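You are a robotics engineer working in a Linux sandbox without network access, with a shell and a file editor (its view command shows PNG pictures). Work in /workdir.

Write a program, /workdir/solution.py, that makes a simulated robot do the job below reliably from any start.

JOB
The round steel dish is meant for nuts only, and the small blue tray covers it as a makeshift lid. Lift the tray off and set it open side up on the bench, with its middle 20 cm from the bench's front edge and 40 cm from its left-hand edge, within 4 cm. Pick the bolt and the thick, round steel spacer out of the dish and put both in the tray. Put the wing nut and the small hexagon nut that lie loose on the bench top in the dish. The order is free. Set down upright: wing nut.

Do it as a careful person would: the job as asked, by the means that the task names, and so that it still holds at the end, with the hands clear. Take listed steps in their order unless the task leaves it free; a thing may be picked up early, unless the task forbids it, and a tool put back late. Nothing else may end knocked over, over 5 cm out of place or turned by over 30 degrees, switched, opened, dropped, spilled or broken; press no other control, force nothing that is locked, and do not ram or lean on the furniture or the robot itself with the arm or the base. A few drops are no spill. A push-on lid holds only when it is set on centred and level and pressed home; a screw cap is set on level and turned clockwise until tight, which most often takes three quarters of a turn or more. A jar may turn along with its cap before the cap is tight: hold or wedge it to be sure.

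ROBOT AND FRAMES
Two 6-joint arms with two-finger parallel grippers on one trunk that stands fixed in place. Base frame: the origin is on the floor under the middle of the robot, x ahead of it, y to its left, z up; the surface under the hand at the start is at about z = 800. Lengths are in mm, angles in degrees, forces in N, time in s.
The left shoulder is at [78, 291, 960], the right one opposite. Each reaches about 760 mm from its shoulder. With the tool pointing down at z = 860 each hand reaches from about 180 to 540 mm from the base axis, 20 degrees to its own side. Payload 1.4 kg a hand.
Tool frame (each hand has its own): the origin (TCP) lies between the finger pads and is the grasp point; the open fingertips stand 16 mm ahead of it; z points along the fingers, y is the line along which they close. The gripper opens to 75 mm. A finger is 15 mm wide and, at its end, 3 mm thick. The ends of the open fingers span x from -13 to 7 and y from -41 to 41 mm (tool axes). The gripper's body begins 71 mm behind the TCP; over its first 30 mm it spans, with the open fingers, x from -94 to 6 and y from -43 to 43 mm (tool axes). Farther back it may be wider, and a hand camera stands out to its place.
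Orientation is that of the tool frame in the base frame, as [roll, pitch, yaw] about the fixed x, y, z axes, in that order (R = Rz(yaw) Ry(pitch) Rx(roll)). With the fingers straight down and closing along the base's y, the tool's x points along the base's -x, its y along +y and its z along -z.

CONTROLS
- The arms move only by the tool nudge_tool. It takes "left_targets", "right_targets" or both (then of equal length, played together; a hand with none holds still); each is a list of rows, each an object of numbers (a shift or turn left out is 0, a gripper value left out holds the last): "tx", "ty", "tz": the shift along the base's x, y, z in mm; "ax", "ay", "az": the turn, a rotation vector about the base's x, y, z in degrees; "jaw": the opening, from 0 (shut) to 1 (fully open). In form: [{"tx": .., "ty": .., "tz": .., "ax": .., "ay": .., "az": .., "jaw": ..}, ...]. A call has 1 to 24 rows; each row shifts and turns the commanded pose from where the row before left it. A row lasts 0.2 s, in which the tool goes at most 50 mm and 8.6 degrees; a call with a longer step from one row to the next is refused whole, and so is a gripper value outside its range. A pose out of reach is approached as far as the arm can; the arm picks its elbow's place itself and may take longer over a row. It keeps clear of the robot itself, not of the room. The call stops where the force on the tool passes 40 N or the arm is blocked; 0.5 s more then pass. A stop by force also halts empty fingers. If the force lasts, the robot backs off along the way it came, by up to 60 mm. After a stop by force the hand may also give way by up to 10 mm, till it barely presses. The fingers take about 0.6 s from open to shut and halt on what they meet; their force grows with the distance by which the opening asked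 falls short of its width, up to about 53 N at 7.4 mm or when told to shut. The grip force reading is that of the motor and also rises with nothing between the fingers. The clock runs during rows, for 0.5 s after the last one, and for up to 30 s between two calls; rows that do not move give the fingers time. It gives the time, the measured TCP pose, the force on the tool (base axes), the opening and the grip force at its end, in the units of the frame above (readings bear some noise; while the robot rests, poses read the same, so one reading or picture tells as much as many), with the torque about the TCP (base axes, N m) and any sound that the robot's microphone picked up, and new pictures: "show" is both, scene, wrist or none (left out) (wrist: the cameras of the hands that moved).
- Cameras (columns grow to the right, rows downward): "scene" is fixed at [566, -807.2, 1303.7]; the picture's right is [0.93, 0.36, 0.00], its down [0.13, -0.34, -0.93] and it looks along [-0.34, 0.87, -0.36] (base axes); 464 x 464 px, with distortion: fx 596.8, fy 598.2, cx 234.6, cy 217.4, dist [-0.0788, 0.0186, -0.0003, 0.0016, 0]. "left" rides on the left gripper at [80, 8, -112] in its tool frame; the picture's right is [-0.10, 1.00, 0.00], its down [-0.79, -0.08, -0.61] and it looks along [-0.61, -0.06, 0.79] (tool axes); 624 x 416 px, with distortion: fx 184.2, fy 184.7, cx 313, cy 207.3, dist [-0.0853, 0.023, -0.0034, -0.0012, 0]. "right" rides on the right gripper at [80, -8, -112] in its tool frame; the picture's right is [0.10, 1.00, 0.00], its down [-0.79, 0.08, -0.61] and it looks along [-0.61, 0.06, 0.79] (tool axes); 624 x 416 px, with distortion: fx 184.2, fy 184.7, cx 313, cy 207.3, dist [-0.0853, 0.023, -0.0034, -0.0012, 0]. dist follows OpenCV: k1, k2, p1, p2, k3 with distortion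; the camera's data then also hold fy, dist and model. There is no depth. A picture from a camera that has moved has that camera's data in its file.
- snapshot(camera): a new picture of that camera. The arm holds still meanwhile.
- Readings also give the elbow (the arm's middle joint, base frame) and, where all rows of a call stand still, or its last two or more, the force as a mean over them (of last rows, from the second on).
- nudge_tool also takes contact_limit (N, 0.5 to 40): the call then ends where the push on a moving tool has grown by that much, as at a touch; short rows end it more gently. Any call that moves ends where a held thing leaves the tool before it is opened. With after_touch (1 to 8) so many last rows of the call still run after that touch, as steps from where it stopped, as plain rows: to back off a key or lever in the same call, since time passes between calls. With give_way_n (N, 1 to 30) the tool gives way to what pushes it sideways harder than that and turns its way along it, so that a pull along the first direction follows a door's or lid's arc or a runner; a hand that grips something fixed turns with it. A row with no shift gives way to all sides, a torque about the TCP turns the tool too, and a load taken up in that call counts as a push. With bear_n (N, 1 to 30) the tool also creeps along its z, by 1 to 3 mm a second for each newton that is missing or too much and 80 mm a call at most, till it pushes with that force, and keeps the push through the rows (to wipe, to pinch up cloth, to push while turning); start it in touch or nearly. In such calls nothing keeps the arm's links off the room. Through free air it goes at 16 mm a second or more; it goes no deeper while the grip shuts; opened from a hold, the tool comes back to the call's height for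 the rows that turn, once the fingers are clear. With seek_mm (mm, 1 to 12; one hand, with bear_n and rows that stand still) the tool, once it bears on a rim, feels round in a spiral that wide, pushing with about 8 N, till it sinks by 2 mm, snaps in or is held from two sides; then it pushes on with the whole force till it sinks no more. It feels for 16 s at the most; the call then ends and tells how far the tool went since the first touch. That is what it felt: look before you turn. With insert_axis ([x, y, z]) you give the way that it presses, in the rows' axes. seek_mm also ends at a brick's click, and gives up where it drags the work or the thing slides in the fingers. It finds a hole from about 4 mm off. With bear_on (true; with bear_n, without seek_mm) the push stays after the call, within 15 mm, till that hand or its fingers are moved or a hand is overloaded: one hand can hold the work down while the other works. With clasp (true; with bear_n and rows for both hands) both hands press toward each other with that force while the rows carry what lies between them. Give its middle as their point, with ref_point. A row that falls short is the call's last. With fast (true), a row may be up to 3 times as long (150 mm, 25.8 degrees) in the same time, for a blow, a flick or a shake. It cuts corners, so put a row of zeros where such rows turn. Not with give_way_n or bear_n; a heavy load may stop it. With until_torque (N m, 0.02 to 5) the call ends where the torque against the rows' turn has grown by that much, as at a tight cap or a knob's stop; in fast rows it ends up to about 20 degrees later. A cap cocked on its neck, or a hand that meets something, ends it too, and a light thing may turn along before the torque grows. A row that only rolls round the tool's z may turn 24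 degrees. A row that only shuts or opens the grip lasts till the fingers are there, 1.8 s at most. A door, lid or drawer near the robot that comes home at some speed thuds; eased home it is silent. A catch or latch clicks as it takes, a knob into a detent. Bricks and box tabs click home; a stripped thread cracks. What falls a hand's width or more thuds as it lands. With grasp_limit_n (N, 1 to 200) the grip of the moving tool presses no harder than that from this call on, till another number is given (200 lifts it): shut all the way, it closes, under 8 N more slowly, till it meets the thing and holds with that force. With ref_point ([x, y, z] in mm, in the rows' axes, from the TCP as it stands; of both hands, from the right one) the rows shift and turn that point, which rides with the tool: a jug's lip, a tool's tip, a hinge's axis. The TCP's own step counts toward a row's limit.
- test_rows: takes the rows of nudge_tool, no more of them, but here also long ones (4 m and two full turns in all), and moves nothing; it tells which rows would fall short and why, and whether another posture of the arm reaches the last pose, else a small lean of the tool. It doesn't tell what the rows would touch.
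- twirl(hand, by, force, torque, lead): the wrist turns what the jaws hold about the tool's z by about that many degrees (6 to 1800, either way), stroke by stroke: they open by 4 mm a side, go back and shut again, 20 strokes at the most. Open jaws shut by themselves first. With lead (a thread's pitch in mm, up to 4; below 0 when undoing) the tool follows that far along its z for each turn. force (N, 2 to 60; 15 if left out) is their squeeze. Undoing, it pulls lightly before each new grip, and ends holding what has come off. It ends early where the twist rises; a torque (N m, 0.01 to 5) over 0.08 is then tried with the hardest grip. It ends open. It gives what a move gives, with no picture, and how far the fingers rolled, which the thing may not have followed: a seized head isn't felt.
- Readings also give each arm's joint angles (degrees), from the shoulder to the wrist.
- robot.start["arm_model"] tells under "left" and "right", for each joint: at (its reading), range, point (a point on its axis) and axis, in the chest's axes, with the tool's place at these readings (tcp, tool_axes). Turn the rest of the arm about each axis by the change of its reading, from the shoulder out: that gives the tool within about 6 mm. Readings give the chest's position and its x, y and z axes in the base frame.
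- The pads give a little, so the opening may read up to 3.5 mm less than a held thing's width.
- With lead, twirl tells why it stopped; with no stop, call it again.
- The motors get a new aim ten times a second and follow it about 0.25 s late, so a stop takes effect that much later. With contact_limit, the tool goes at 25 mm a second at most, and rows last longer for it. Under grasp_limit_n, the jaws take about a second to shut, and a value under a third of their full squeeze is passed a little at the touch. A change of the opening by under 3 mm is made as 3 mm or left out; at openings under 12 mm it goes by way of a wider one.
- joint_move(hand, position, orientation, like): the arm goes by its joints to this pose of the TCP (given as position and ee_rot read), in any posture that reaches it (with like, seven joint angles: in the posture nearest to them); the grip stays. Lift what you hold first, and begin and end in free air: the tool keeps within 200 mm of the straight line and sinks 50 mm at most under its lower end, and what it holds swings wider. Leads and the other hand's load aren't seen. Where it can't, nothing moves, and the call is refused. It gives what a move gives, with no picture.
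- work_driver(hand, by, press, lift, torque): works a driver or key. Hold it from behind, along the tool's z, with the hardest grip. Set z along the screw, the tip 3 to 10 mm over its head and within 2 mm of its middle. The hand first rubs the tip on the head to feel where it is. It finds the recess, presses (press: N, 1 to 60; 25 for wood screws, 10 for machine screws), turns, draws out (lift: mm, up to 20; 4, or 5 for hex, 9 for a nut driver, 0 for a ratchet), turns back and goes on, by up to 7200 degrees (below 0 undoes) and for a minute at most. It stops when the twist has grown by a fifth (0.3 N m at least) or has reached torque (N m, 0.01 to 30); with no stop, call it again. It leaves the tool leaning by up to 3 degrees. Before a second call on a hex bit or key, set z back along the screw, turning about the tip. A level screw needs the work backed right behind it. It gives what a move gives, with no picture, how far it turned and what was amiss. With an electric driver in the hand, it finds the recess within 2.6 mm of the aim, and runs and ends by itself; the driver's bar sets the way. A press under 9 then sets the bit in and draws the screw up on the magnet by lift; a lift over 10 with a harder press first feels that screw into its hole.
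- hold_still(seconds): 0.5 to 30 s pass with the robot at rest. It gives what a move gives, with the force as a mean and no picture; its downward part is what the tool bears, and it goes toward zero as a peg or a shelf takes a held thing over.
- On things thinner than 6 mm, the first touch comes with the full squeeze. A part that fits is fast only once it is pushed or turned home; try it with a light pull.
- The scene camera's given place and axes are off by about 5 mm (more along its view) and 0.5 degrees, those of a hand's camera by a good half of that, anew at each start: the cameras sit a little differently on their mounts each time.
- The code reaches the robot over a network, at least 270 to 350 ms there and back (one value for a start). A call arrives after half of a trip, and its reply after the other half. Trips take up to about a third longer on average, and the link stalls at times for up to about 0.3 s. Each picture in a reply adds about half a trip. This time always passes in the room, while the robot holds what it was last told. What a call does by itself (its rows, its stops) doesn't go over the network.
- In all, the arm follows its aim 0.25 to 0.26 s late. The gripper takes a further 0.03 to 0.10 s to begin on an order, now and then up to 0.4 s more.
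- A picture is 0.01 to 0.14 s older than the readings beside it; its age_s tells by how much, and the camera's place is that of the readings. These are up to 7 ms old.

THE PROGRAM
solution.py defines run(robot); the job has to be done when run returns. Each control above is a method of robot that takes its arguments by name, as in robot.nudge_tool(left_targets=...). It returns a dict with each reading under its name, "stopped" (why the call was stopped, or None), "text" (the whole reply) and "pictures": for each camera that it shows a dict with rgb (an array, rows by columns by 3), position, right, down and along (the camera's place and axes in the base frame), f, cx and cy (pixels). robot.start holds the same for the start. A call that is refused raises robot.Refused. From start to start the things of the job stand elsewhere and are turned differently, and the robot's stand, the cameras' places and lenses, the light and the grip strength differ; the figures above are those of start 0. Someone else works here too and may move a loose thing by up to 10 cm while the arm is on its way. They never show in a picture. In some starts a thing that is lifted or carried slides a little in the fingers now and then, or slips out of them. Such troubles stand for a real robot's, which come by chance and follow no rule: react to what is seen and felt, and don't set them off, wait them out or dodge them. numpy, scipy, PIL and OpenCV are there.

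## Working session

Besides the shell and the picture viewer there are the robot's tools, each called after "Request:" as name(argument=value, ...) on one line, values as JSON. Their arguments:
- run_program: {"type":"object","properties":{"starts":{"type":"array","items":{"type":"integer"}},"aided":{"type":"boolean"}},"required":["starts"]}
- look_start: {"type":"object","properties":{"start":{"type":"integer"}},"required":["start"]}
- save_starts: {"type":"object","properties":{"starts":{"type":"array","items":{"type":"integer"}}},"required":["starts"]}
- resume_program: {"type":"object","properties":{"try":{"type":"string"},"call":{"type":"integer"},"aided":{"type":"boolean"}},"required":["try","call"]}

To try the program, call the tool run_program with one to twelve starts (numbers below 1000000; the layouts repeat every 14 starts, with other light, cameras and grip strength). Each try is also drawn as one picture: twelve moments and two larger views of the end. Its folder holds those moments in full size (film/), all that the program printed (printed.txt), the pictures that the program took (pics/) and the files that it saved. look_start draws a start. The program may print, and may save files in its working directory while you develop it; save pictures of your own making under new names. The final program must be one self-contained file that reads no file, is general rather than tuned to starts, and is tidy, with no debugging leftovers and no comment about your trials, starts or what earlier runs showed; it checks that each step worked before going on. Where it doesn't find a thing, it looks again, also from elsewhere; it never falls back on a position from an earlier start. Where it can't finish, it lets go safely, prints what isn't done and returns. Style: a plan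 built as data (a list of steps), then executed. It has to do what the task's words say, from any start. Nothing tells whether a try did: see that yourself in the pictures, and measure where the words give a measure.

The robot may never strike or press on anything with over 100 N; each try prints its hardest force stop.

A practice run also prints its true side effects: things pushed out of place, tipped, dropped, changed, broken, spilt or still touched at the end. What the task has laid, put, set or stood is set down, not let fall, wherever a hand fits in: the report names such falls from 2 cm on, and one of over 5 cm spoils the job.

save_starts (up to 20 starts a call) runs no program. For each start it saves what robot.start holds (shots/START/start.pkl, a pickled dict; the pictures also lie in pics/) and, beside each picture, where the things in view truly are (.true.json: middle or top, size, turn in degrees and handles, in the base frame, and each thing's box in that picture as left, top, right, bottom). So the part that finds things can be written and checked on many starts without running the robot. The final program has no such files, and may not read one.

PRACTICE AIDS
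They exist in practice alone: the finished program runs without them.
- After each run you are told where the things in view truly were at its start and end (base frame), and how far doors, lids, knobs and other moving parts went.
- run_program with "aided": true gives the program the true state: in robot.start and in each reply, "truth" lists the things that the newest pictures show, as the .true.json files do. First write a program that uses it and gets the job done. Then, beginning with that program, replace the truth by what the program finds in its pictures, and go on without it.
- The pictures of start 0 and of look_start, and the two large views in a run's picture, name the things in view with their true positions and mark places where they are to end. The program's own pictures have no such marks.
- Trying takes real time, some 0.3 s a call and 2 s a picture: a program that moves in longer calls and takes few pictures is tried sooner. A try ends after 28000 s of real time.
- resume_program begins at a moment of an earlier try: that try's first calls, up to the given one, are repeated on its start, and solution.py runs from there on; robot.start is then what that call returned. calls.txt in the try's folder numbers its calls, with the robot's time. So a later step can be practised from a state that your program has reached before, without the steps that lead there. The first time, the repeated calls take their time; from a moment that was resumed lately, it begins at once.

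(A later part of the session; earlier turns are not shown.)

```bash
cd /workdir && cat src/c_things.py src/d_search.py
```

```text
# ---------------------------------------------------------------- the things


def ring(radius, z, sides=20):
    return spin(np.arange(sides) * 360 / sides + 180 / sides)[..., 0] * radius + z * UP


def oblong(length, width, corner, z):
    """A rectangle with rounded corners."""
    arc = ring(corner, z, 16)
    return arc + np.sign(arc) * [length / 2 - corner, width / 2 - corner, 0]


def along(corners, spacing):
    """Evenly spread points on a closed polygon, and its direction at each."""
    ways = np.roll(corners, -1, 0) - corners
    ends = np.cumsum(np.linalg.norm(ways, axis=1))
    lengths = np.arange(spacing / 2, ends[-1], spacing)
    sides = np.searchsorted(ends, lengths)
    tangents = unit(ways)[sides]
    return corners[sides] + ways[sides] - tangents * (ends[sides] - lengths)[:, None], tangents


class Shape:
    """Points on the edges of convex lumps and of openings in their tops, with the faces beside each."""

    def __init__(self, lumps, openings=(), spacing=1.3, rot=np.eye(3)):
        hulls, rows = [ConvexHull(lump) for lump in lumps], []
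        for hull in hulls:
            normals = hull.equations[:, :3]
            for face, k in itertools.product(range(len(normals)), range(3)):
                other = hull.neighbors[face, k]
                if face < other and normals[face] @ normals[other] < 0.9999:
                    a, b = hull.points[np.delete(hull.simplices[face], k)]
                    count = max(1, round(np.linalg.norm(b - a) / spacing))
                    points = a + np.outer(np.arange(0.5, count) / count, b - a)
                    for lump in hulls:
                        points = points[(points @ lump.equations[:, :3].T + lump.equations[:, 3]).max(1) > -0.01]
                    rows += [(point, (b - a) / count, normals[face], normals[other]) for point in points]
        for opening in openings:
            rows += [(point, spacing * tangent, UP, -UP) for point, tangent in zip(*along(opening, spacing))]
        self.points, self.pieces, self.faces, self.other_faces = np.moveaxis(np.array(rows) @ rot.T, 1, 0)
        self.points = self.points - self.points[:, 2].min() * UP
        self.height = self.points[:, 2].max()
        self.is_sharp = (self.faces * self.other_faces).sum(1) < 0.8

    def shown(self, eye):
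        """Which points lie on the outline, and which on any edge that shows, seen from these places."""
        sight = eye[..., None, :] - self.points
        one, other = (sight * self.faces).sum(-1) > 0, (sight * self.other_faces).sum(-1) > 0
        return one != other, (one != other) | (one & self.is_sharp)


@dataclass(frozen=True)
class Grip:
    """A way to take a thing, in the thing's own frame."""

    at: tuple  # between the fingertips' lowest corners
    width: float
    headings: tuple  # of the hand
    cost: float = 0.0


@dataclass(eq=False)
class Kind:
    """What a thing is like, in one way of lying."""

    name: str
    shape: Shape
    period: float  # a turn that leaves it looking the same
    grips: list = field(default_factory=list)
    rolls: tuple = (0, -7, 7, -14, 14)
    walls: np.ndarray = None  # of a container
    floor: float = 0.0  # its height above the foot
    spots: np.ndarray = None  # where things may lie in it
    tint: tuple = None  # the mix of red, green and blue in which it stands out


@dataclass(eq=False)
class Thing:
    """A thing where it was seen: the middle of its foot and its turn."""

    kind: Kind
    place: np.ndarray
    yaw: float
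    score: float = 0.0

    def world(self, points):
        return self.place + np.asarray(points) @ spin(self.yaw).T

    def local(self, points):
        return (points - self.place) @ spin(self.yaw)

    def holds(self, point):
        """Whether the point lies on this container's floor."""
        local = self.local(point)
        return abs(local[2] - self.kind.floor) < 2 and np.linalg.norm(self.kind.spots[:, :2] - local[:2], axis=1).min() < 23

    def solid(self):
        return self.world(self.kind.shape.points if self.kind.walls is None else self.kind.walls)


def disc(radius, step):
    points = grid(steps(radius, step), steps(radius, step), [0])
    return points[np.linalg.norm(points, axis=1) <= radius]


def wing(side):
    outline = np.array([[4, 1.5], [12, 6], [18, 12.5], [19, 16.5], [17.5, 18.8], [14, 18.3], [4, 9]])
    return np.array([[side * x, y, z] for x, z in outline for y in (-1.2, 1.2)])


ROUND = tuple(range(0, 360, 15))
LYING = turn([0, 90, 0])

DISH = Kind("dish", Shape([np.r_[ring(52, 0, 60), ring(75, 42, 60)]], [ring(52, 14, 60)], 5), 0, floor=14,
            walls=np.concatenate([ring(r, min(42, 14 + (r - 48) * 1.2), 240) for r in np.arange(49, 76, 1.5)]),
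            spots=disc(33, 8), tint=(-0.5, -0.5, 0))
TRAY = Kind("tray", Shape([np.r_[oblong(124, 64, 5, 0), oblong(130, 70, 7, 16)]], [oblong(124, 64, 4, 16)], 4), 180,
            grips=[Grip((x, y, 6), 3, (0, 180), abs(x) / 4) for x in steps(40, 20) for y in (-33.5, 33.5)]
            + [Grip((x, 0, 6), 3, (90, 270), 8) for x in (-63.5, 63.5)],
            rolls=(0,), tint=(-1, 0, 1), floor=3, spots=grid(steps(42, 6), steps(6, 6), [0]),
            walls=np.concatenate([along(oblong(130 - d, 70 - d, 6, 16), 1.5)[0] for d in (0, 4, 8, 11)]))
BOLT = Kind("bolt", Shape([np.r_[ring(5, -29), ring(5, 22)], np.r_[ring(9.8, 22, 6), ring(9.8, 29, 6)]], rot=LYING), 360,
            [Grip((x, 0, 1.5), 10, (0, 180), abs(x - 3) / 2) for x in (3, -5, -13)])
SPACER = Kind("spacer", Shape([np.r_[ring(11, 0), ring(11, 15)]], [ring(5.2, 15)]), 0, [Grip((0, 0, 2), 22, ROUND)])
HEX_NUT = Kind("hexagon nut", Shape([np.r_[ring(9.3, 0, 6), ring(9.3, 8, 6)]], [ring(4.2, 8)], rot=spin(30)), 60,
               [Grip((0, 0, 0.5), 16, ROUND[::4])])
WING_NUT = Kind("wing nut", Shape([np.r_[ring(7, 0), ring(5.8, 9)], wing(1), wing(-1)], [ring(3, 9)]), 180,
                [Grip((0, 0, 0.5), 12, (0, 180)), Grip((0, 0, 0.5), 14, (-15, 15, 165, 195), 12)])
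KINDS = {kind.name: [kind] for kind in (DISH, TRAY, BOLT, SPACER, HEX_NUT, WING_NUT)}


# ---------------------------------------------------------------- finding things


def edge_field(view, blur=0.7, within=None):
    """Each pixel's edge as a vector at twice its angle, of length 1 at most, and whether the pixel counts."""
    image = cv2.GaussianBlur(view.rgb.astype(np.float32), (0, 0), blur)
    dx, dy = (cv2.Scharr(image, -1, *order) / 32 for order in ((1, 0), (0, 1)))
    energy, counts = (dx * dx + dy * dy).mean(2), view.free.copy()
    if within is not None:
        outline = cv2.convexHull(view.pixels(within).round().astype(np.int32))
        counts *= cv2.fillConvexPoly(np.zeros_like(counts), outline, 1)
    scale = PAR['own'] * energy + (1 - PAR['own']) * cv2.GaussianBlur(energy, (0, 0), PAR['wide'] * blur) + PAR['k'] * np.median(energy) + PAR['c']
    return np.dstack([(dy * dy - dx * dx).mean(2) / scale, -2 * (dx * dy).mean(2) / scale, np.ones_like(scale)]) * counts[..., None]


def agreement(kind, fields, centre, offsets, rots):
    """How well the pictures' edges agree with the shape, for each offset from the centre and each turn."""
    shape, matched, seen = kind.shape, 0.0, 0.0
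    for view, edges in fields.items():
        turns, shown = np.nonzero(shape.shown((view.place - centre) @ rots)[1])
        points = centre + apply(rots[turns], shape.points[shown])
        pixels = view.pixels(points)
        moves = view.pixels(points + np.eye(3)[:, None]) - pixels
        ways = np.einsum("kc,ckp->kp", apply(rots[turns], shape.pieces[shown]), moves) @ [1, 1j]
        lengths = np.abs(ways) + 1e-6
        doubled = ways ** 2 / lengths
        values = sample(edges, np.float32(pixels) + np.tensordot(np.float32(offsets), np.float32(moves), 1))
        by_turn = np.eye(len(rots), dtype=np.float32)[turns]
        matched = matched + (values[..., 0] * np.float32(doubled.real) + values[..., 1] * np.float32(doubled.imag)) @ by_turn
        seen = seen + (values[..., 2] * np.float32(lengths)) @ by_turn
    return matched / (seen + PAR['len'])


def best_fit(kind, fields, centre, half_width, step, yaws):
    offsets = grid(steps(half_width, step), steps(half_width, step), [0])
    scores = agreement(kind, fields, centre, offsets, spin(yaws))
    site, k = np.unravel_index(scores.argmax(), scores.shape)
    return Thing(kind, centre + offsets[site], yaws[k], scores[site, k])


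def polish(thing, fields, step, turn_step):
    for part in (0.5, 0.2):
        yaws = thing.yaw + (steps(2, 1) * part * turn_step if thing.kind.period else np.zeros(1))
        thing = best_fit(thing.kind, fields, thing.place, 3.1 * part * step, part * step, yaws)
    return thing


PAR = dict(own=0.3, wide=2.5, k=2.0, c=0.5, len=40, bevel=0, bswell=0.2, dish=1.5, tray=0.3, few=10)
```

```bash
cd /workdir && cat src/e_calib.py
```

```text
# ---------------------------------------------------------------- calibration


def fit_mount(chain, views):
    """Find how the camera sits on the hand from the outline of the open fingers."""
    view = views[0]
    image = np.percentile([v.grey for v in views], 80, axis=0).astype(np.float32)
    z = np.arange(15.0, -45, -1.0)
    front, thickness = (np.interp(-z, -FINGER[:, 0], FINGER[:, k]) for k in (1, 2))
    curves = []
    for side in (-1, 1):
        back = np.c_[np.full_like(z, FINGER_BACK), side * (FULL_GAP / 2 + thickness), z]
        tip = grid(np.arange(4.0, -5, -1), [side * FULL_GAP / 2], [TIP])
        slant = np.c_[front, np.full_like(z, side * FULL_GAP / 2), z][z > -22]
        curves += [(back, side), (tip, -side), (slant, -side)]
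    points = np.concatenate([curve for curve, _ in curves])
    normals = []
    for curve, side in curves:
        normal = unit(np.gradient(view.tool_pixels(curve), axis=0))[:, ::-1] * [1, -1]
        normals.append(normal * np.sign(normal[:, :1]) * side)
    normals = np.concatenate(normals)
    shifts = grid(steps(6, 1.0), steps(6, 1.0), steps(6, 2.0))
    pixels = view.tool_pixels(points, shifts[:, None])
    contrast = (sample(image, pixels + 1.5 * normals) - sample(image, pixels - 1.5 * normals)).mean(1)
    fit = np.r_[shifts[contrast.argmax()], 0.0]
    for reach in (3, 2):
        found, strength = steepest(-image, view.tool_pixels(points, fit[:3]), normals, reach)
        good = strength > 0.3 * np.percentile(strength, 80)

        def misses(x):
            off = ((view.tool_pixels(points, x[:3]) - found) * normals).sum(1) + x[3]
            return np.r_[off[good], x[:3] / 3, x[3]]

        fit = least_squares(misses, fit, loss="cauchy", f_scale=0.5).x
    chain.mount_shift = fit[:3]
    for view in views:
        view.free = view.unhidden(margin=2.5)


@dataclass
class Sighting:
    """Rays of one picture to points on a landmark's edges, which are given in the landmark's frame."""

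    rays: np.ndarray
    points: np.ndarray
    tangents: np.ndarray
    sigma: np.ndarray  # each point's error, in pixels
    swell: float  # by how many pixels the whole outline may seem too wide or too narrow


class Calibration:
    """Fits the arms' errors to what all pictures show.

    Features seen in two pictures must lie on rays that meet, and the edges of the landmarks
    (the bench's corner, the dish and the tray) must show where their shapes say.
    """

    SLACK = np.array([0.12, 0.12, 0.12, 0.45, 0.45, 0.45])  # play in the joints: degrees, mm
    SLAB = 30.0  # about the bench top's thickness

    def __init__(self, chains):
        self.chains, self.views = chains, []
        self.features, self.links = {}, []
        self.bench = None  # its front left corner
        self.sightings = {}  # by picture and landmark
        self.sift = cv2.SIFT_create(1200, contrastThreshold=0.015)

    def add(self, view):
        """Take in a picture and match its features to the most similar earlier ones."""
        self.place_views([view])
        self.views.append(view)
        points, marks = self.sift.detectAndCompute(cv2.cvtColor(view.rgb, cv2.COLOR_RGB2GRAY), view.free.astype(np.uint8))
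        if len(points) < 12:
            return
        rays = view.rays(np.array([point.pt for point in points]) - 0.25)
        marks = np.sqrt(marks / marks.sum(1, keepdims=True))
        for other in sorted(self.features, key=view.unlikeness)[:8]:
            other_rays, other_marks = self.features[other]
            pairs = [(best.queryIdx, best.trainIdx) for best, second in cv2.BFMatcher().knnMatch(other_marks, marks, k=2)
                     if best.distance < 0.75 * second.distance]
            if len(pairs) < 12:
                continue
            a, b = other_rays[[k for k, _ in pairs]], rays[[k for _, k in pairs]]
            _, agree = cv2.findEssentialMat(a[:, :2] / a[:, 2:], b[:, :2] / b[:, 2:], np.eye(3),
                                            cv2.USAC_MAGSAC, 0.999, 1 / view.focal[0])
            if agree is not None and agree.sum() >= 10 and np.linalg.norm(view.place - other.place) > 10:
                self.links.append((other, view, a[agree[:, 0] > 0], b[agree[:, 0] > 0]))
        self.features[view] = rays, marks

    @staticmethod
    def cameras(chain, views, errors):
        """The cameras' axes and places by the arm's model."""
        tool, tcp = chain.true(np.array([view.q for view in views]), errors)
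        mount = tool @ turn(errors[Chain.MOUNT])
        offsets = np.array([view.mount_place for view in views]) + chain.mount_shift
        return mount @ np.array([view.mount_rot for view in views]), tcp + apply(mount, offsets)

    def place_views(self, views):
        for chain in self.chains:
            own = [view for view in views if view.chain is chain]
            if own:
                for view, rot, place in zip(own, *self.cameras(chain, own, chain.errors)):
                    view.rot, view.place = turn(view.slack[:3]) @ rot, place + view.slack[3:]

    def bench_point(self, depth, inward):
        """The point at these distances from the bench's front edge and from its left-hand edge."""
        return self.bench.world(np.stack(np.broadcast_arrays(depth, np.negative(inward), 0), -1))

    def bench_coordinates(self, points):
        return self.bench.local(points)[..., :2] * [1, -1]

    def find_bench(self, views):
        """The bright top's front left corner in an overhead mosaic of the pictures, or None."""
        xs, ys = np.arange(100.0, 760, 3), np.arange(-420.0, 560, 3)
        layers = overhead(views, [v.grey / np.percentile(v.grey, 90) for v in views], xs, ys, BENCH_Z)
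        mosaic = middle_layer(layers).astype(np.float32).clip(0, 1) ** 2
        mosaic[xs < STAND[0]] = np.nan

        def rise(points, inward):
            inside, outside = (sample(mosaic, ((points + k * inward)[..., 1::-1] - [ys[0], xs[0]]) / 3) for k in (8, -8))
            return np.nan_to_num(inside - outside).clip(-0.1, 0.5).mean(-1)

        corners = grid(np.arange(STAND[0] + 9, 460, 3), np.arange(60.0, 500, 3), [BENCH_Z])[:, None]
        lengths, found = np.arange(12.0, 300, 12)[:, None], []
        for yaw in steps(6, 1.5):
            back, right = spin(yaw)[:, 0], -spin(yaw)[:, 1]
            score = rise(corners + 1.5 * lengths * right, back) + rise(corners + lengths * back, right)
            found.append(Thing(None, corners[score.argmax(), 0], yaw, score.max()))
        best = max(found, key=lambda corner: corner.score)
        return best if best.score > 0.25 else None

    def trace_bench(self, view, reach):
        """Find the bench's two edges in a picture. An edge seen from outside is less sure."""
        rows, rot = [], spin(self.bench.yaw)
        for tangent, outward, start, end in (((0, 1, 0), (-1, 0, 0), -650, 0), ((1, 0, 0), (0, 1, 0), 10, 400)):
            local = np.outer(np.arange(start, end, 10.0), tangent) - PAR['bevel'] * UP
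            points, outside = self.bench.world(local), self.bench.local(view.place) @ outward > -5
            pixels, normals = view.across(points, rot @ outward, rot @ tangent)
            face = np.abs(((view.pixels(points - self.SLAB * UP) - pixels) * normals).sum(1)) * outside
            found, strength = steepest(view.grey, pixels + normals * face[:, None] / 2, normals, reach + face.mean() / 2)
            good = view.sees(pixels + reach * normals) & view.sees(pixels - reach * normals) & (strength > 12)
            if good.sum() >= 5:
                rows += zip(view.rays(found[good]), local[good] - outside * self.SLAB / 2 * UP,
                            itertools.repeat(tangent), 0.7 + 2 * face[good])
        self.sightings.pop((view, self.bench), None)
        if rows:
            self.sightings[view, self.bench] = Sighting(*map(np.array, zip(*rows)), PAR['bswell'])

    def trace(self, view, thing, reach):
        """Find a container's outline in a picture, up to so many pixels from where it is expected."""
        shape, rot, image = thing.kind.shape, spin(thing.yaw), view.tinted(thing.kind.tint)
        eye, outward = thing.local(view.place), shape.faces + shape.other_faces
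        tangents = unit(shape.pieces * np.copysign(1, (np.cross(shape.points - eye, shape.pieces) * outward).sum(1))[:, None])
        pixels, normals = view.across(thing.world(shape.points), outward @ rot.T, tangents @ rot.T)
        used = shape.shown(eye)[0] & outward.any(1)
        used &= view.sees(pixels + reach * normals) & view.sees(pixels - reach * normals)
        self.sightings.pop((view, thing), None)
        if used.sum() < 20:
            return
        pixels, normals = pixels[used] + grid(steps(reach, 1), steps(reach, 1))[:, None], normals[used]
        fall = (sample(image, pixels - normals) - sample(image, pixels + normals)).clip(-10, 50).mean(1)
        found, strength = steepest(image, pixels[fall.argmax()], normals, 1.5 + reach / 6)
        good = strength > 9
        if good.mean() > 0.5:
            self.sightings[view, thing] = Sighting(view.rays(found[good]), shape.points[used][good],
                                                   tangents[used][good], np.full(good.sum(), 0.7), PAR[thing.kind.name])

    def equations(self, fewest):
        """Blocks of misses, in their standard deviations, with their slopes by the two things they tie."""
        for first, second, rays, other_rays in self.links:
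            if len(rays) < fewest:
                continue
            base = second.place - first.place
            way, a, b = unit(base), rays @ first.rot.T, other_rays @ second.rot.T
            way_a, way_b, both = np.cross(way, a), np.cross(way, b), np.cross(a, b)
            by_shift = (both - np.outer(both @ way, way)) / np.linalg.norm(base)
            slopes = np.c_[np.radians(np.cross(way_b, a)), -by_shift, np.radians(np.cross(b, way_a)), by_shift]
            sigma = 0.35 / first.focal[0] * np.sqrt((way_a ** 2 + way_b ** 2).sum(1) + 1e-3)
            yield first, second, both @ way / sigma, slopes / sigma[:, None]
        for (view, thing), sighting in self.sightings.items():
            rays, tangents = sighting.rays @ view.rot.T, sighting.tangents @ spin(thing.yaw).T
            sight = thing.world(sighting.points) - view.place
            normals, by_shift = np.cross(sight, tangents), np.cross(tangents, rays)
            by_turn = np.cross(rays, normals)
            slopes = np.c_[np.radians(by_turn), -by_shift,
                           np.radians(np.cross(view.place - thing.place, by_shift) - by_turn), by_shift]
            sigma = sighting.sigma / view.focal[0] * np.linalg.norm(normals, axis=1)
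            block, swell = np.c_[(rays * normals).sum(1), slopes] / sigma[:, None], sighting.swell / sighting.sigma
            block -= np.outer(swell, swell @ block) * (1 - (1 + swell @ swell) ** -0.5) / (swell @ swell)
            yield view, thing, block[:, 0], block[:, 1:]

    def solve(self, tolerances=(4, 2, 2)):
        """Robust Gauss-Newton steps on each picture's slack, the landmarks and the arms' errors."""
        landmarks = list(dict.fromkeys(thing for _, thing in self.sightings))
        columns = {item: 6 * k + np.arange(6) for k, item in enumerate(self.views + landmarks)}
        size, count = 6 * len(columns), len(Chain.SPREAD)
        effect = np.eye(size, size + count * len(self.chains))
        for c, chain in enumerate(self.chains):
            views = [view for view in self.views if view.chain is chain]
            rot, place = self.cameras(chain, views, chain.errors)
            for k, change in enumerate(np.eye(count) * 0.01):
                new_rot, new_place = self.cameras(chain, views, chain.errors + change)
                effect[[columns[view] for view in views], size + c * count + k] = np.c_[
                    turn_vector(new_rot @ rot.swapaxes(1, 2)), new_place - place] / 0.01
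        stays_level = np.ravel([[1e-3, 1e-3, 3 if thing.kind is not DISH else 1e-3, 50, 50, 1e-3] for thing in landmarks])
        spread = np.r_[np.tile(self.SLACK, len(self.views)), stays_level, np.tile(Chain.SPREAD, len(self.chains))]
        for tolerance in tolerances:
            normal, gradient = np.zeros((size, size)), np.zeros(size)
            for first, second, misses, slopes in self.equations(fewest=25 if tolerance > 4 else PAR['few']):
                both = np.r_[columns[first], columns[second]]
                weighted = slopes.T / (1 + (misses / tolerance) ** 2) * min(1.0, 60 / len(misses))
                normal[np.ix_(both, both)] += weighted @ slopes
                gradient[both] += weighted @ misses
            drift = np.r_[np.ravel([view.slack for view in self.views]), np.zeros(len(stays_level)),
                          np.ravel([chain.errors - Chain.EXPECTED for chain in self.chains])]
            step = -np.linalg.solve(effect.T @ normal @ effect + np.diag(spread ** -2.0),
                                    effect.T @ gradient + drift / spread ** 2)
            for view in self.views:
                view.slack = view.slack + step[columns[view]]
            for thing in landmarks:
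                _, _, yaw, x, y, _ = step[columns[thing]]
                thing.place, thing.yaw = thing.place + [x, y, 0], thing.yaw + yaw
            for chain, change in zip(self.chains, step[size:].reshape(-1, count)):
                chain.errors = chain.errors + change
            self.place_views(self.views)

    def refine(self, views, containers, reach, tolerances=(4, 2, 2)):
        for view in views:
            self.trace_bench(view, reach)
            for thing in containers:
                self.trace(view, thing, reach)
        self.solve(tolerances)

    def begin(self):
        """The first fit, to the features and the bench."""
        for chain in self.chains:
            fit_mount(chain, [view for view in self.views if view.chain is chain])
        self.place_views(self.views)
        self.sightings = {}
        self.solve((30, 20, 10, 5, 5))
        self.bench = self.find_bench(self.views)
        if self.bench is None:
            raise Trouble("the bench's corner is not in sight")
        self.refine(self.views, [], 12, (20, 10, 5, 5))
        self.refine(self.views, [], 6)
```

```bash
cd /workdir && cat src/f_motion.py src/g_plan.py
```

```text
# ---------------------------------------------------------------- motion


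def lowest(rot, tcp, points):
    """The height of the lowest of these points of the tool frame."""
    return tcp[..., 2] + (rot[..., 2, :] @ points.T).min(-1)


class Arm:
    """Moves one hand to true poses, leading its soft joints by as much as they trail."""

    LAG = np.array([0.2, 0.6, 0.35, 0.25, 0.3, 0.3])  # each joint's trail through friction
    ROW_KEYS = ("tx", "ty", "tz", "ax", "ay", "az")

    def __init__(self, robot, hand):
        self.robot, self.hand, self.chain = robot, hand, Chain(robot.start, hand)
        self.read(robot.start)
        self.aim = self.q

    def read(self, reply):
        self.reply, self.q, self.gap = reply, self.chain.joints(reply), reply[self.hand + "_finger_gap"]

    def pose(self):
        return self.chain.true(self.q)

    def stance(self, reach, inward, z, yaw, lean):
        """Joint angles for a pose given about the arm's base, mirrored for the two arms."""
        side = SIDE[self.hand]
        tcp = self.chain.points[0] * [1, 1, 0] + reach * spin(-side * inward)[:, 0] + z * UP
        return self.chain.backward(attitude(side * (yaw - inward), lean), tcp)

    def call(self, rows, **options):
        self.read(self.robot.nudge_tool(**{self.hand + "_targets": rows}, **options))
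        if self.reply["stopped"]:
            self.aim = self.q
            raise Trouble(self.reply["stopped"])

    def rows(self, aim, pace):
        """Rows from the command to the aim. They are short where a stretched arm would fall behind."""
        for count in itertools.count(1):
            line = np.linspace(self.aim, aim, count + 1)
            rot, tcp = self.chain.forward(line)[:2]
            shifts, turns = np.diff(tcp, axis=0), turn_vector(rot[1:] @ rot[:-1].swapaxes(1, 2))
            drifts = np.diff(self.chain.backward(*self.chain.true(line)) - line, axis=0)
            if count > 40 or all(np.linalg.norm(changes, axis=1).max() <= most for changes, most
                                 in ((shifts, pace), (turns, min(8, 1 + pace / 4)), (drifts, 1))):
                return [dict(zip(self.ROW_KEYS, row)) for row in np.c_[shifts, turns].tolist()]

    def drive(self, aims, pace, gap=None):
        """Take the command through these joint angles."""
        rows = []
        for aim in aims:
            rows += self.rows(aim, pace)
            self.aim = aim
        if gap is not None:
            rows[0]["jaw"] = gap / FULL_GAP
        for first in range(0, len(rows), 24):
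            self.call(rows[first:first + 24])

    def go(self, path, pace=30, gap=None, free=True):
        """Pass through these joint readings. In free air, what the arm misses shows where its command is."""
        leads = np.clip(np.diff([self.q] + list(path), axis=0) / 0.15, -1, 1) * self.LAG
        self.drive(np.array(path) + leads, pace, gap)
        if free:
            excess = self.aim - self.q - leads[-1]
            self.aim = self.aim - excess * (0.8 if np.abs(excess).max() > 2.5 else 0.25)

    def settle(self, q, within=1.2):
        """Correct what is left of the way to these joint readings."""
        for _ in range(3):
            if np.linalg.norm(self.chain.forward(q)[1] - self.chain.forward(self.q)[1]) < within:
                break
            miss, trail = q - self.q, self.aim - self.q
            way = np.clip(miss / 0.15, -1, 1)
            self.drive([q + way * np.where(trail * way > 0.7 * self.LAG, np.abs(trail), 0.8 * self.LAG)], 3)

    def raised(self, q, points, height):
        """Joint readings with the points at this height or above, leaning outward if need be."""
        rot, tcp = self.chain.true(q)
        tip, axis = tcp + TIP * rot[:, 2], unit(np.cross(tcp - self.chain.points[0], UP))
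        rot = turn(np.outer(np.arange(0.0, 40, 3), axis)) @ rot
        tcp = tip - TIP * rot[..., 2]
        tcp[:, 2] += (height - lowest(rot, tcp, points)).clip(0)
        options, margins = self.chain.inverse(rot, tcp)
        return options[margins.clip(None, -1).argmax()]

    def travel(self, q, points, height, **options):
        """Rise till the points are at this height, cross over and come down to these joint readings."""
        ends = self.raised(self.q, points, height), self.raised(q, points, height)
        rot, tcp = self.chain.true(np.linspace(*ends, 2 + int(np.abs(ends[1] - ends[0]).max() / 15)))
        tcp[:, 2] += (height - lowest(rot, tcp, points)).clip(0)
        self.go([*self.chain.inverse(rot, tcp)[0], q], **options)

    def grip(self, gap):
        self.call([{"jaw": gap / FULL_GAP}])

    def look(self):
        pictures = self.robot.snapshot(camera=self.hand)["pictures"]
        return View({**self.reply, "pictures": pictures}, self.chain)


# ---------------------------------------------------------------- planning

LEANS = np.arange(0.0, 36, 5)
CARRY_Z = 854.0  # what is carried clears the dish's rim at this height
CROSS_Z = 876.0  # the empty hand clears everything on the bench at this height
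PAD = np.array([0.0, 0.0, 12.0])  # the part of the fingers that takes things


def hand_points(gap):
    """Points on the fingers, the gripper's body and its camera, in the tool frame."""
    z = np.r_[TIP, 13, 9, 4, -2, -10, -19, -28, -40, -55]
    front, thickness = (np.interp(-z, -FINGER[:, 0], FINGER[:, k]) for k in (1, 2))
    fingers = [np.c_[FINGER_BACK + part * (front - FINGER_BACK), side * (gap / 2 + (1 - part) * thickness), z]
               for side in (-1, 1) for part in (0, 0.5, 1)]
    body, camera = grid([-94, -45, 6], [-43, 0, 43], [-71]), grid([58, 102], [-28, 28], [-92, -132])
    return np.concatenate(fingers + [body, camera])


class Room:
    """Tells how far points are, sideways, from whatever stands as high as they are."""

    CORNER, CELL, SIZE = np.array([0, -640, BENCH_Z]), np.array([2, 2, 4]), np.array([440, 640, 24])

    def __init__(self, tops, calibration):
        floor = grid(*(self.CORNER[k] + self.CELL[k] * np.arange(self.SIZE[k]) for k in (0, 1)), [BENCH_Z])
        depth, inward = calibration.bench_coordinates(floor).T
        unsurveyed = (depth > 470) | ((depth > 380) & (inward < -50))
        heights = np.select([unsurveyed, floor[:, 0] < STAND[0]], [np.inf, STAND[1]]).reshape(self.SIZE[:2])
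        np.maximum.at(heights, self.cells(tops)[:2], tops[:, 2] + 2)
        levels = self.CORNER[2] + self.CELL[2] * np.arange(self.SIZE[2])
        self.free = np.stack([cv2.distanceTransform((heights < z).astype(np.uint8), cv2.DIST_L2, 5) for z in levels], -1)

    def cells(self, points):
        return tuple(np.moveaxis(((points - self.CORNER) / self.CELL).round().astype(int).clip(0, self.SIZE - 1), -1, 0))

    def strain(self, chain, rot, tcp, points, rise, wanted=9.0):
        """What these poses cost, for crowding the points of the hand and for nearing the joints' ends."""
        margin = np.minimum(chain.inverse(rot, tcp)[1], chain.inverse(rot, tcp + rise[..., None] * UP)[1])
        cost, ok = np.full(len(tcp), np.inf), margin > 0
        clearance = self.CELL[0] * self.free[self.cells(tcp[ok, None] + points @ rot[ok].swapaxes(1, 2))].min(1) - 1
        cost[ok] = np.where(clearance < 1, np.inf, 1.5 * (6 - margin[ok]).clip(0) + 80 * (1 - clearance / wanted).clip(0) ** 2)
        return cost


@dataclass
class Grasp:
    """A pose of a hand at a thing."""

    arm: Arm
    thing: Thing
    grip: Grip
    gap: float
    rot: np.ndarray
    tcp: np.ndarray
    cost: float

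    def q(self, rise=0.0):
        return self.arm.chain.inverse(self.rot, self.tcp + rise * UP)[0]

    def is_below(self, rot, tcp):
        """Whether a hand in this pose hovers over the grasp."""
        return np.linalg.norm((tcp - self.tcp)[:2]) < 12 and np.linalg.norm(turn_vector(rot @ self.rot.T)) < 17

    def load(self):
        """Points on the thing, in the tool frame."""
        points = self.thing.world(self.thing.kind.shape.points)
        return (points[::1 + len(points) // 80] - self.tcp) @ self.rot


def grasps(arms, thing, room):
    """All ways to take a thing and lift it, the best first."""
    found = []
    for arm, grip, (spare, penalty) in itertools.product(arms, thing.kind.grips, ((20, 0), (13, 6), (7, 25))):
        heading, lean, roll = grid(grip.headings, LEANS, thing.kind.rolls).T
        rot, gap, at = attitude(thing.yaw + heading, lean, roll), grip.width + spare, thing.world(grip.at)
        points = hand_points(gap)
        tcp = at - rot @ PAD
        tcp[:, 2] += at[2] - lowest(rot, tcp, points)
        rise = np.full(len(tcp), max(CARRY_Z - thing.place[2], 22))
        cost = room.strain(arm.chain, rot, tcp, points, rise) + grip.cost + penalty + 0.7 * lean + 2 * np.abs(roll)
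        cost += 0.04 * np.abs(arm.chain.inverse(rot, tcp)[0] - arm.q).sum(1)
        found += [Grasp(arm, thing, grip, gap, rot[k], tcp[k], cost[k]) for k in np.flatnonzero(np.isfinite(cost))]
    return sorted(found, key=lambda grasp: grasp.cost)


def best_drop(grasp, spots, costs, room, near=None):
    """The grasp, turned and shifted so as to set its thing down on the best of the spots."""
    index, angle = grid(np.arange(len(spots)), steps(170, 10)).T
    index, thing = index.astype(int), grasp.thing
    rot, tcp = spin(angle) @ grasp.rot, spots[index] + spin(angle) @ (grasp.tcp - thing.place)
    gap = grasp.grip.width + 11
    points = np.r_[hand_points(gap), grasp.load()]
    wanted = 9.0 if thing.kind.walls is None else 20.0
    cost = room.strain(grasp.arm.chain, rot, tcp, points, CARRY_Z - spots[index, 2], wanted) + costs[index] + 0.06 * np.abs(angle)
    if near is not None:
        cost += np.linalg.norm(tcp - near.tcp, axis=1).clip(0, 30) / 3 + np.linalg.norm(rot - near.rot, axis=(1, 2)) * 10
    k = cost.argmin()
    return Grasp(grasp.arm, Thing(thing.kind, spots[index[k]], thing.yaw + angle[k]), grasp.grip, gap, rot[k], tcp[k], cost[k])


def best_transfer(arms, thing, spots, costs, room):
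    """The grasp and the drop that cost least together, or None."""
    best, least, tried = None, np.inf, set()
    for grasp in grasps(arms, thing, room):
        if grasp.cost > least - 3:
            break
        key = (grasp.arm.hand, grasp.grip, thing.kind.period and tuple(grasp.rot[:2, 1].round(2)), tuple(grasp.rot[2].round(2)))
        if key not in tried:
            tried.add(key)
            drop = best_drop(grasp, spots, costs, room)
            if grasp.cost + drop.cost < least:
                best, least = (grasp, drop), grasp.cost + drop.cost
    return best


def vantage(arm, point, room, swing=0.0):
    """Joint readings from which the hand's camera sees the point well, and their cost."""
    heading = bearing(point - arm.chain.points[0]) + swing
    aside, lean, off_axis, distance = grid(steps(45, 15), LEANS, np.arange(5, 46, 5), np.arange(170, 380, 20)).T
    rot = attitude(heading + aside, lean)
    sight = attitude(heading + aside, lean + off_axis)[..., 2]
    tcp = point - distance[:, None] * sight - rot @ CAMERA
    points = hand_points(FULL_GAP)
    cost = room.strain(arm.chain, rot, tcp, points, np.zeros(len(tcp)))
    cost += distance / 4 + (lean + off_axis) / 2 + (off_axis - 15).clip(0) + np.abs(aside) / 2
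    cost[lowest(rot, tcp, points) < CROSS_Z] = np.inf
    k = cost.argmin()
    return arm.chain.inverse(rot[k], tcp[k])[0], cost[k]
```

```bash
cd /workdir && cat src/h_job.py; cat dev/stub.py dev/recorder.py dev/build.sh
```

```text
# ---------------------------------------------------------------- the job


@dataclass(frozen=True)
class Step:
    """Take a thing and set it down in a container, or on the bench at a mark."""

    thing: str
    into: str = None
    mark: tuple = None  # from the bench's front edge and from its left-hand edge

    def __str__(self):
        return f"the {self.thing} into the {self.into}" if self.into else f"the {self.thing} onto the bench"


PLAN = [
    Step("tray", mark=(200, 400)),
    Step("bolt", into="tray"),
    Step("spacer", into="tray"),
    Step("hexagon nut", into="dish"),
    Step("wing nut", into="dish"),
]

# Stances: reach, degrees inward, height, the camera's turn outward and the lean.
PARK = (270, -25, 990, 0, 0)
SURVEY = [(280, 20, 990, 20, 0), (260, 30, 970, 30, 0), (380, 25, 930, -70, 0),
          (380, 25, 930, 60, 0), (490, 20, 930, 0, 25), (260, 25, 930, 25, 0)]
HOVER = 28.0  # the last look at a thing is taken from this far above the grasp
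ATTEMPTS = 4


class Job:
    def __init__(self, robot):
        self.arms = [Arm(robot, hand) for hand in HANDS]
        self.arm = None  # the one over the bench
        self.calibration = Calibration([arm.chain for arm in self.arms])
        self.things, self.clutter = {}, np.zeros((0, 3))

    # ------------------------------------------------------------ moving and looking

    def room(self, without=None):
        solids = [thing.solid() for name, thing in self.things.items() if name != without]
        return Room(np.concatenate([self.clutter] + solids), self.calibration)

    def park(self):
        if self.arm:
            self.arm.travel(self.arm.stance(*PARK), hand_points(FULL_GAP), CROSS_Z + 20, gap=FULL_GAP)
        self.arm = None

    def bring(self, arm, q, gap):
        """Bring an empty hand to these joint readings, with the other one out of the way."""
        if arm is not self.arm:
            self.park()
        self.arm = arm
        arm.travel(q, hand_points(FULL_GAP), CROSS_Z, gap=gap)

    def look(self):
        view = self.arm.look()
        self.calibration.update(view)
        return view

    def inspect(self, point, swings=(-30, 30)):
        """Pictures of a place from several sides."""
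        room, views = self.room(), []
        for swing in swings:
            options = [(*vantage(arm, point, room, swing), arm) for arm in self.arms]
            q, cost, arm = min(options, key=lambda option: option[1] - 25 * (option[2] is self.arm))
            if np.isfinite(cost):
                self.bring(arm, q, FULL_GAP)
                views.append(self.look())
        return views

    def survey(self):
        """Look over the bench with both hands, and learn the arms' errors from the pictures."""
        for arm in self.arms:
            arm.go([arm.stance(*PARK)], gap=FULL_GAP)
        for arm in self.arms:
            for stance in SURVEY:
                arm.go([arm.stance(*stance)], pace=25)
                arm.call([{"tx": 0.0}] * 2)
                self.calibration.add(arm.look(), partners=12)
            arm.go([arm.stance(*SURVEY[0]), arm.stance(*PARK)])
        if not self.calibration.begin():
            raise Trouble("the bench's corner is not in sight")
        for name in ("tray", "dish", "wing nut", "hexagon nut"):
            self.spot(name, self.calibration.views)

    def seek(self, name, *likely):
        """Look for a thing at likely places, in the dish and the tray, and then all over the bench."""
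        corner, back, right = self.calibration.bench_axes()
        places = [*likely] + [self.things[known].place for known in dict.fromkeys((name, "dish", "tray")) if known in self.things]
        places += [corner + depth * back + inward * right for depth in (100, 270) for inward in (100, 300, 500)]
        self.things.pop(name, None)
        for place in places:
            if self.spot(name, self.inspect(place), place, 170):
                return
        raise Trouble(f"the {name} is not in sight")

    # ------------------------------------------------------------ picking and placing

    def target(self, step):
        if step.into:
            return self.things[step.into].place
        corner, back, right = self.calibration.bench_axes()
        return corner + step.mark[0] * back + step.mark[1] * right

    def spots(self, step):
        """Where the thing may be set down, and what each spot costs."""
        if step.into:
            container = self.things[step.into]
            offsets = container.kind.spots
            leaves_room = 0.3 * np.abs(np.linalg.norm(offsets, axis=1) - 24)
            return container.world(offsets + container.kind.floor * UP), leaves_room
        offsets = disc(18, 6)
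        return self.target(step) + offsets, 0.8 * np.linalg.norm(offsets, axis=1)

    def is_done(self, step):
        thing = self.things.get(step.thing)
        if thing is None or thing.kind is not KINDS[step.thing][0]:
            return False
        if step.into:
            return step.into in self.things and self.things[step.into].holds(thing.place)
        return np.linalg.norm(thing.place - self.target(step)) < 30

    def pick(self, step):
        """Hover over the thing till a look from there confirms it, then take it."""
        name, hovering = step.thing, False
        for _ in range(6):
            transfer = best_transfer(self.arms, self.things[name], *self.spots(step), self.room(without=name))
            if transfer is None:
                raise Trouble(f"there is no clear way to move {step}")
            grasp = transfer[0]
            if hovering and grasp.arm is self.arm and grasp.is_below(*self.arm.pose()):
                break
            self.bring(grasp.arm, grasp.q(HOVER), grasp.gap)
            hovering = self.spot(name, [self.look()], grasp.thing.place, 15)
            if not hovering:
                self.seek(name)
        else:
            raise Trouble(f"the {name} does not stay where it is seen")
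        arm = self.arm
        arm.go([grasp.q(HOVER - 5)], pace=8, gap=grasp.gap)
        arm.settle(grasp.q(HOVER - 5))
        arm.go([grasp.q(3)], pace=5, free=False)
        note('above', arm.pose()[1] - grasp.tcp)
        if name != "tray":
            for depth in (-1, -5):
                arm.go([grasp.q(depth)], pace=3, free=False)
                note('down', depth, arm.pose()[1] - grasp.tcp)
        else:
            arm.go([grasp.q(0)], pace=3, free=False)
        arm.grip(0)
        self.check_hold(grasp)
        return grasp

    def check_hold(self, grasp):
        if not max(0.6, grasp.grip.width - 5) < self.arm.gap < grasp.grip.width + 4:
            raise Trouble(f"the fingers do not hold the {grasp.thing.kind.name}")

    def place(self, step, grasp):
        """Carry the held thing over its spot, look once more, set it down and let go."""
        arm, name = self.arm, step.thing
        points = np.r_[hand_points(grasp.gap), grasp.load()]
        arm.go([grasp.q(20)], pace=5)
        self.check_hold(grasp)
        drop = None
        for _ in range(3):
            new = best_drop(grasp, *self.spots(step), self.room(without=name), drop)
            if not np.isfinite(new.cost):
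                raise Trouble(f"there is no room for {step}")
            settled, drop = drop is not None and np.linalg.norm(new.tcp - drop.tcp) < 12, new
            if settled:
                break
            arm.travel(drop.q(CARRY_Z - drop.thing.place[2]), points, CARRY_Z, pace=20)
            self.check_hold(grasp)
            if step.into:
                self.spot(step.into, [self.look()], self.target(step), 120)
        arm.go([drop.q(20)], pace=10)
        arm.settle(drop.q(20), within=2)
        arm.go([drop.q(-3)], pace=4, free=False)
        note('set', arm.pose()[1] - drop.tcp)
        self.check_hold(grasp)
        arm.grip(drop.gap)
        self.things[name] = drop.thing
        arm.go([drop.q(HOVER + 10)], pace=8)

    def let_go(self):
        """Open the fingers a little and lift them clear."""
        arm = self.arm
        arm.grip(min(FULL_GAP, arm.gap + 12))
        arm.go([arm.raised(arm.q, hand_points(arm.gap), CARRY_Z + 10)], pace=8)

    def carry_out(self, step):
        for _ in range(ATTEMPTS):
            for name in filter(None, (step.into, step.thing)):
                if name not in self.things:
                    self.seek(name)
            if self.is_done(step):
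                return
            try:
                self.place(step, self.pick(step))
                if not self.spot(step.thing, [self.look()], self.things[step.thing].place, 15):
                    self.seek(step.thing)
            except Trouble as trouble:
                print(f"Moving {step}: {trouble}")
                below = self.arm.pose()[1] * [1, 1, 0] + BENCH_Z * UP
                self.let_go()
                self.seek(step.thing, below)

    def review(self, plan):
        """Look at everything again, and tell which steps do not hold."""
        for container in ("tray", "dish"):
            views = self.inspect(self.things[container].place)
            for name in [container] + [step.thing for step in plan if step.into == container]:
                if name not in self.things or not self.spot(name, views, self.things[name].place, 15):
                    self.seek(name)
        return [step for step in plan if not self.is_done(step)]


def run(robot):
    job = JOB(robot)
    undone = PLAN
    try:
        job.survey()
        for _ in range(2):
            for step in undone:
                job.carry_out(step)
            undone = job.review(PLAN)
            if not undone:
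                break
    except Trouble as trouble:
        print(trouble)
    job.park()
    print("Not done:", *undone) if undone else print("All done.")




TRUE_NAME={'tray':'fuse tray','dish':'steel parts dish','bolt':'bolt','spacer':'steel spacer','hexagon nut':'nut','wing nut':'wing nut'}
class JOB(Job):
    def __init__(s,robot):
        super().__init__(robot);s.robot=robot
    def spot(s,name,views,near=None,radius=None):
        T=s.robot.truth;note('spot',name,len(views),near,radius)
        if (TRUE_NAME[name],True) not in T:return False
        t=T[(TRUE_NAME[name],True)];top=T[('workbench top',False)]['top'];corner,back,right=s.calibration.bench_axes()
        p=corner+np.c_[back,-right,UP]@(np.r_[t['centre'][:2],t['foot_top_z'][0]]-[top[0]-260,top[1]+300,800])
        if near is not None and np.linalg.norm((p-near)[:2])>radius:print('  not near',name,t['centre']);return False
        if t['tilt']>3:print('  tilted',name,t['centre'],t['tilt'])
        yaw=t['yaw']
        if name=='bolt':yaw=min((yaw,yaw+180),key=lambda y:abs(wrap(y-(s.things['bolt'].yaw if 'bolt' in s.things else 90))))
        s.things[name]=Thing(KINDS[name][0],p,yaw);return True
    def pick(s,step):
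        g=super().pick(step);print(step,g.arm.hand,Rotation.from_matrix(g.rot@np.diag([-1,1,-1.])).as_euler('ZYX',degrees=True).round(),'gap',s.arm.gap,'dz',(s.arm.pose()[1]-g.tcp)[2].round(1));return g


# ---- development recorder
import pickle, time, traceback
LOG = []
class Recorder:
    def __init__(s, robot):
        s._r = robot; s.start = robot.start; s.Refused = robot.Refused; s.truth = {}
        LOG.append(('start', {}, robot.start)); s._keep(robot.start)
    def _keep(s, r):
        for t in r.get('truth', []) or []:
            s.truth[(t['name'], 'centre' in t)] = t
    def __getattr__(s, name):
        f = getattr(s._r, name)
        def g(**kw):
            r = f(**kw); LOG.append((name, kw, r)); s._keep(r); return r
        return g
def note(*a):
    LOG.append(('note', {}, a))
_run = run
def run(robot):
    np.set_printoptions(linewidth=200, suppress=True, precision=2)
    try:
        _run(Recorder(robot))
    except Exception:
        traceback.print_exc()
    finally:
        pickle.dump(LOG, open('log.pkl', 'wb'))
#!/bin/bash
# usage: build.sh files...  (appends recorder)
cd /workdir; cat "$@" dev/recorder.py > solution.py; python3 -m py_compile solution.py
```

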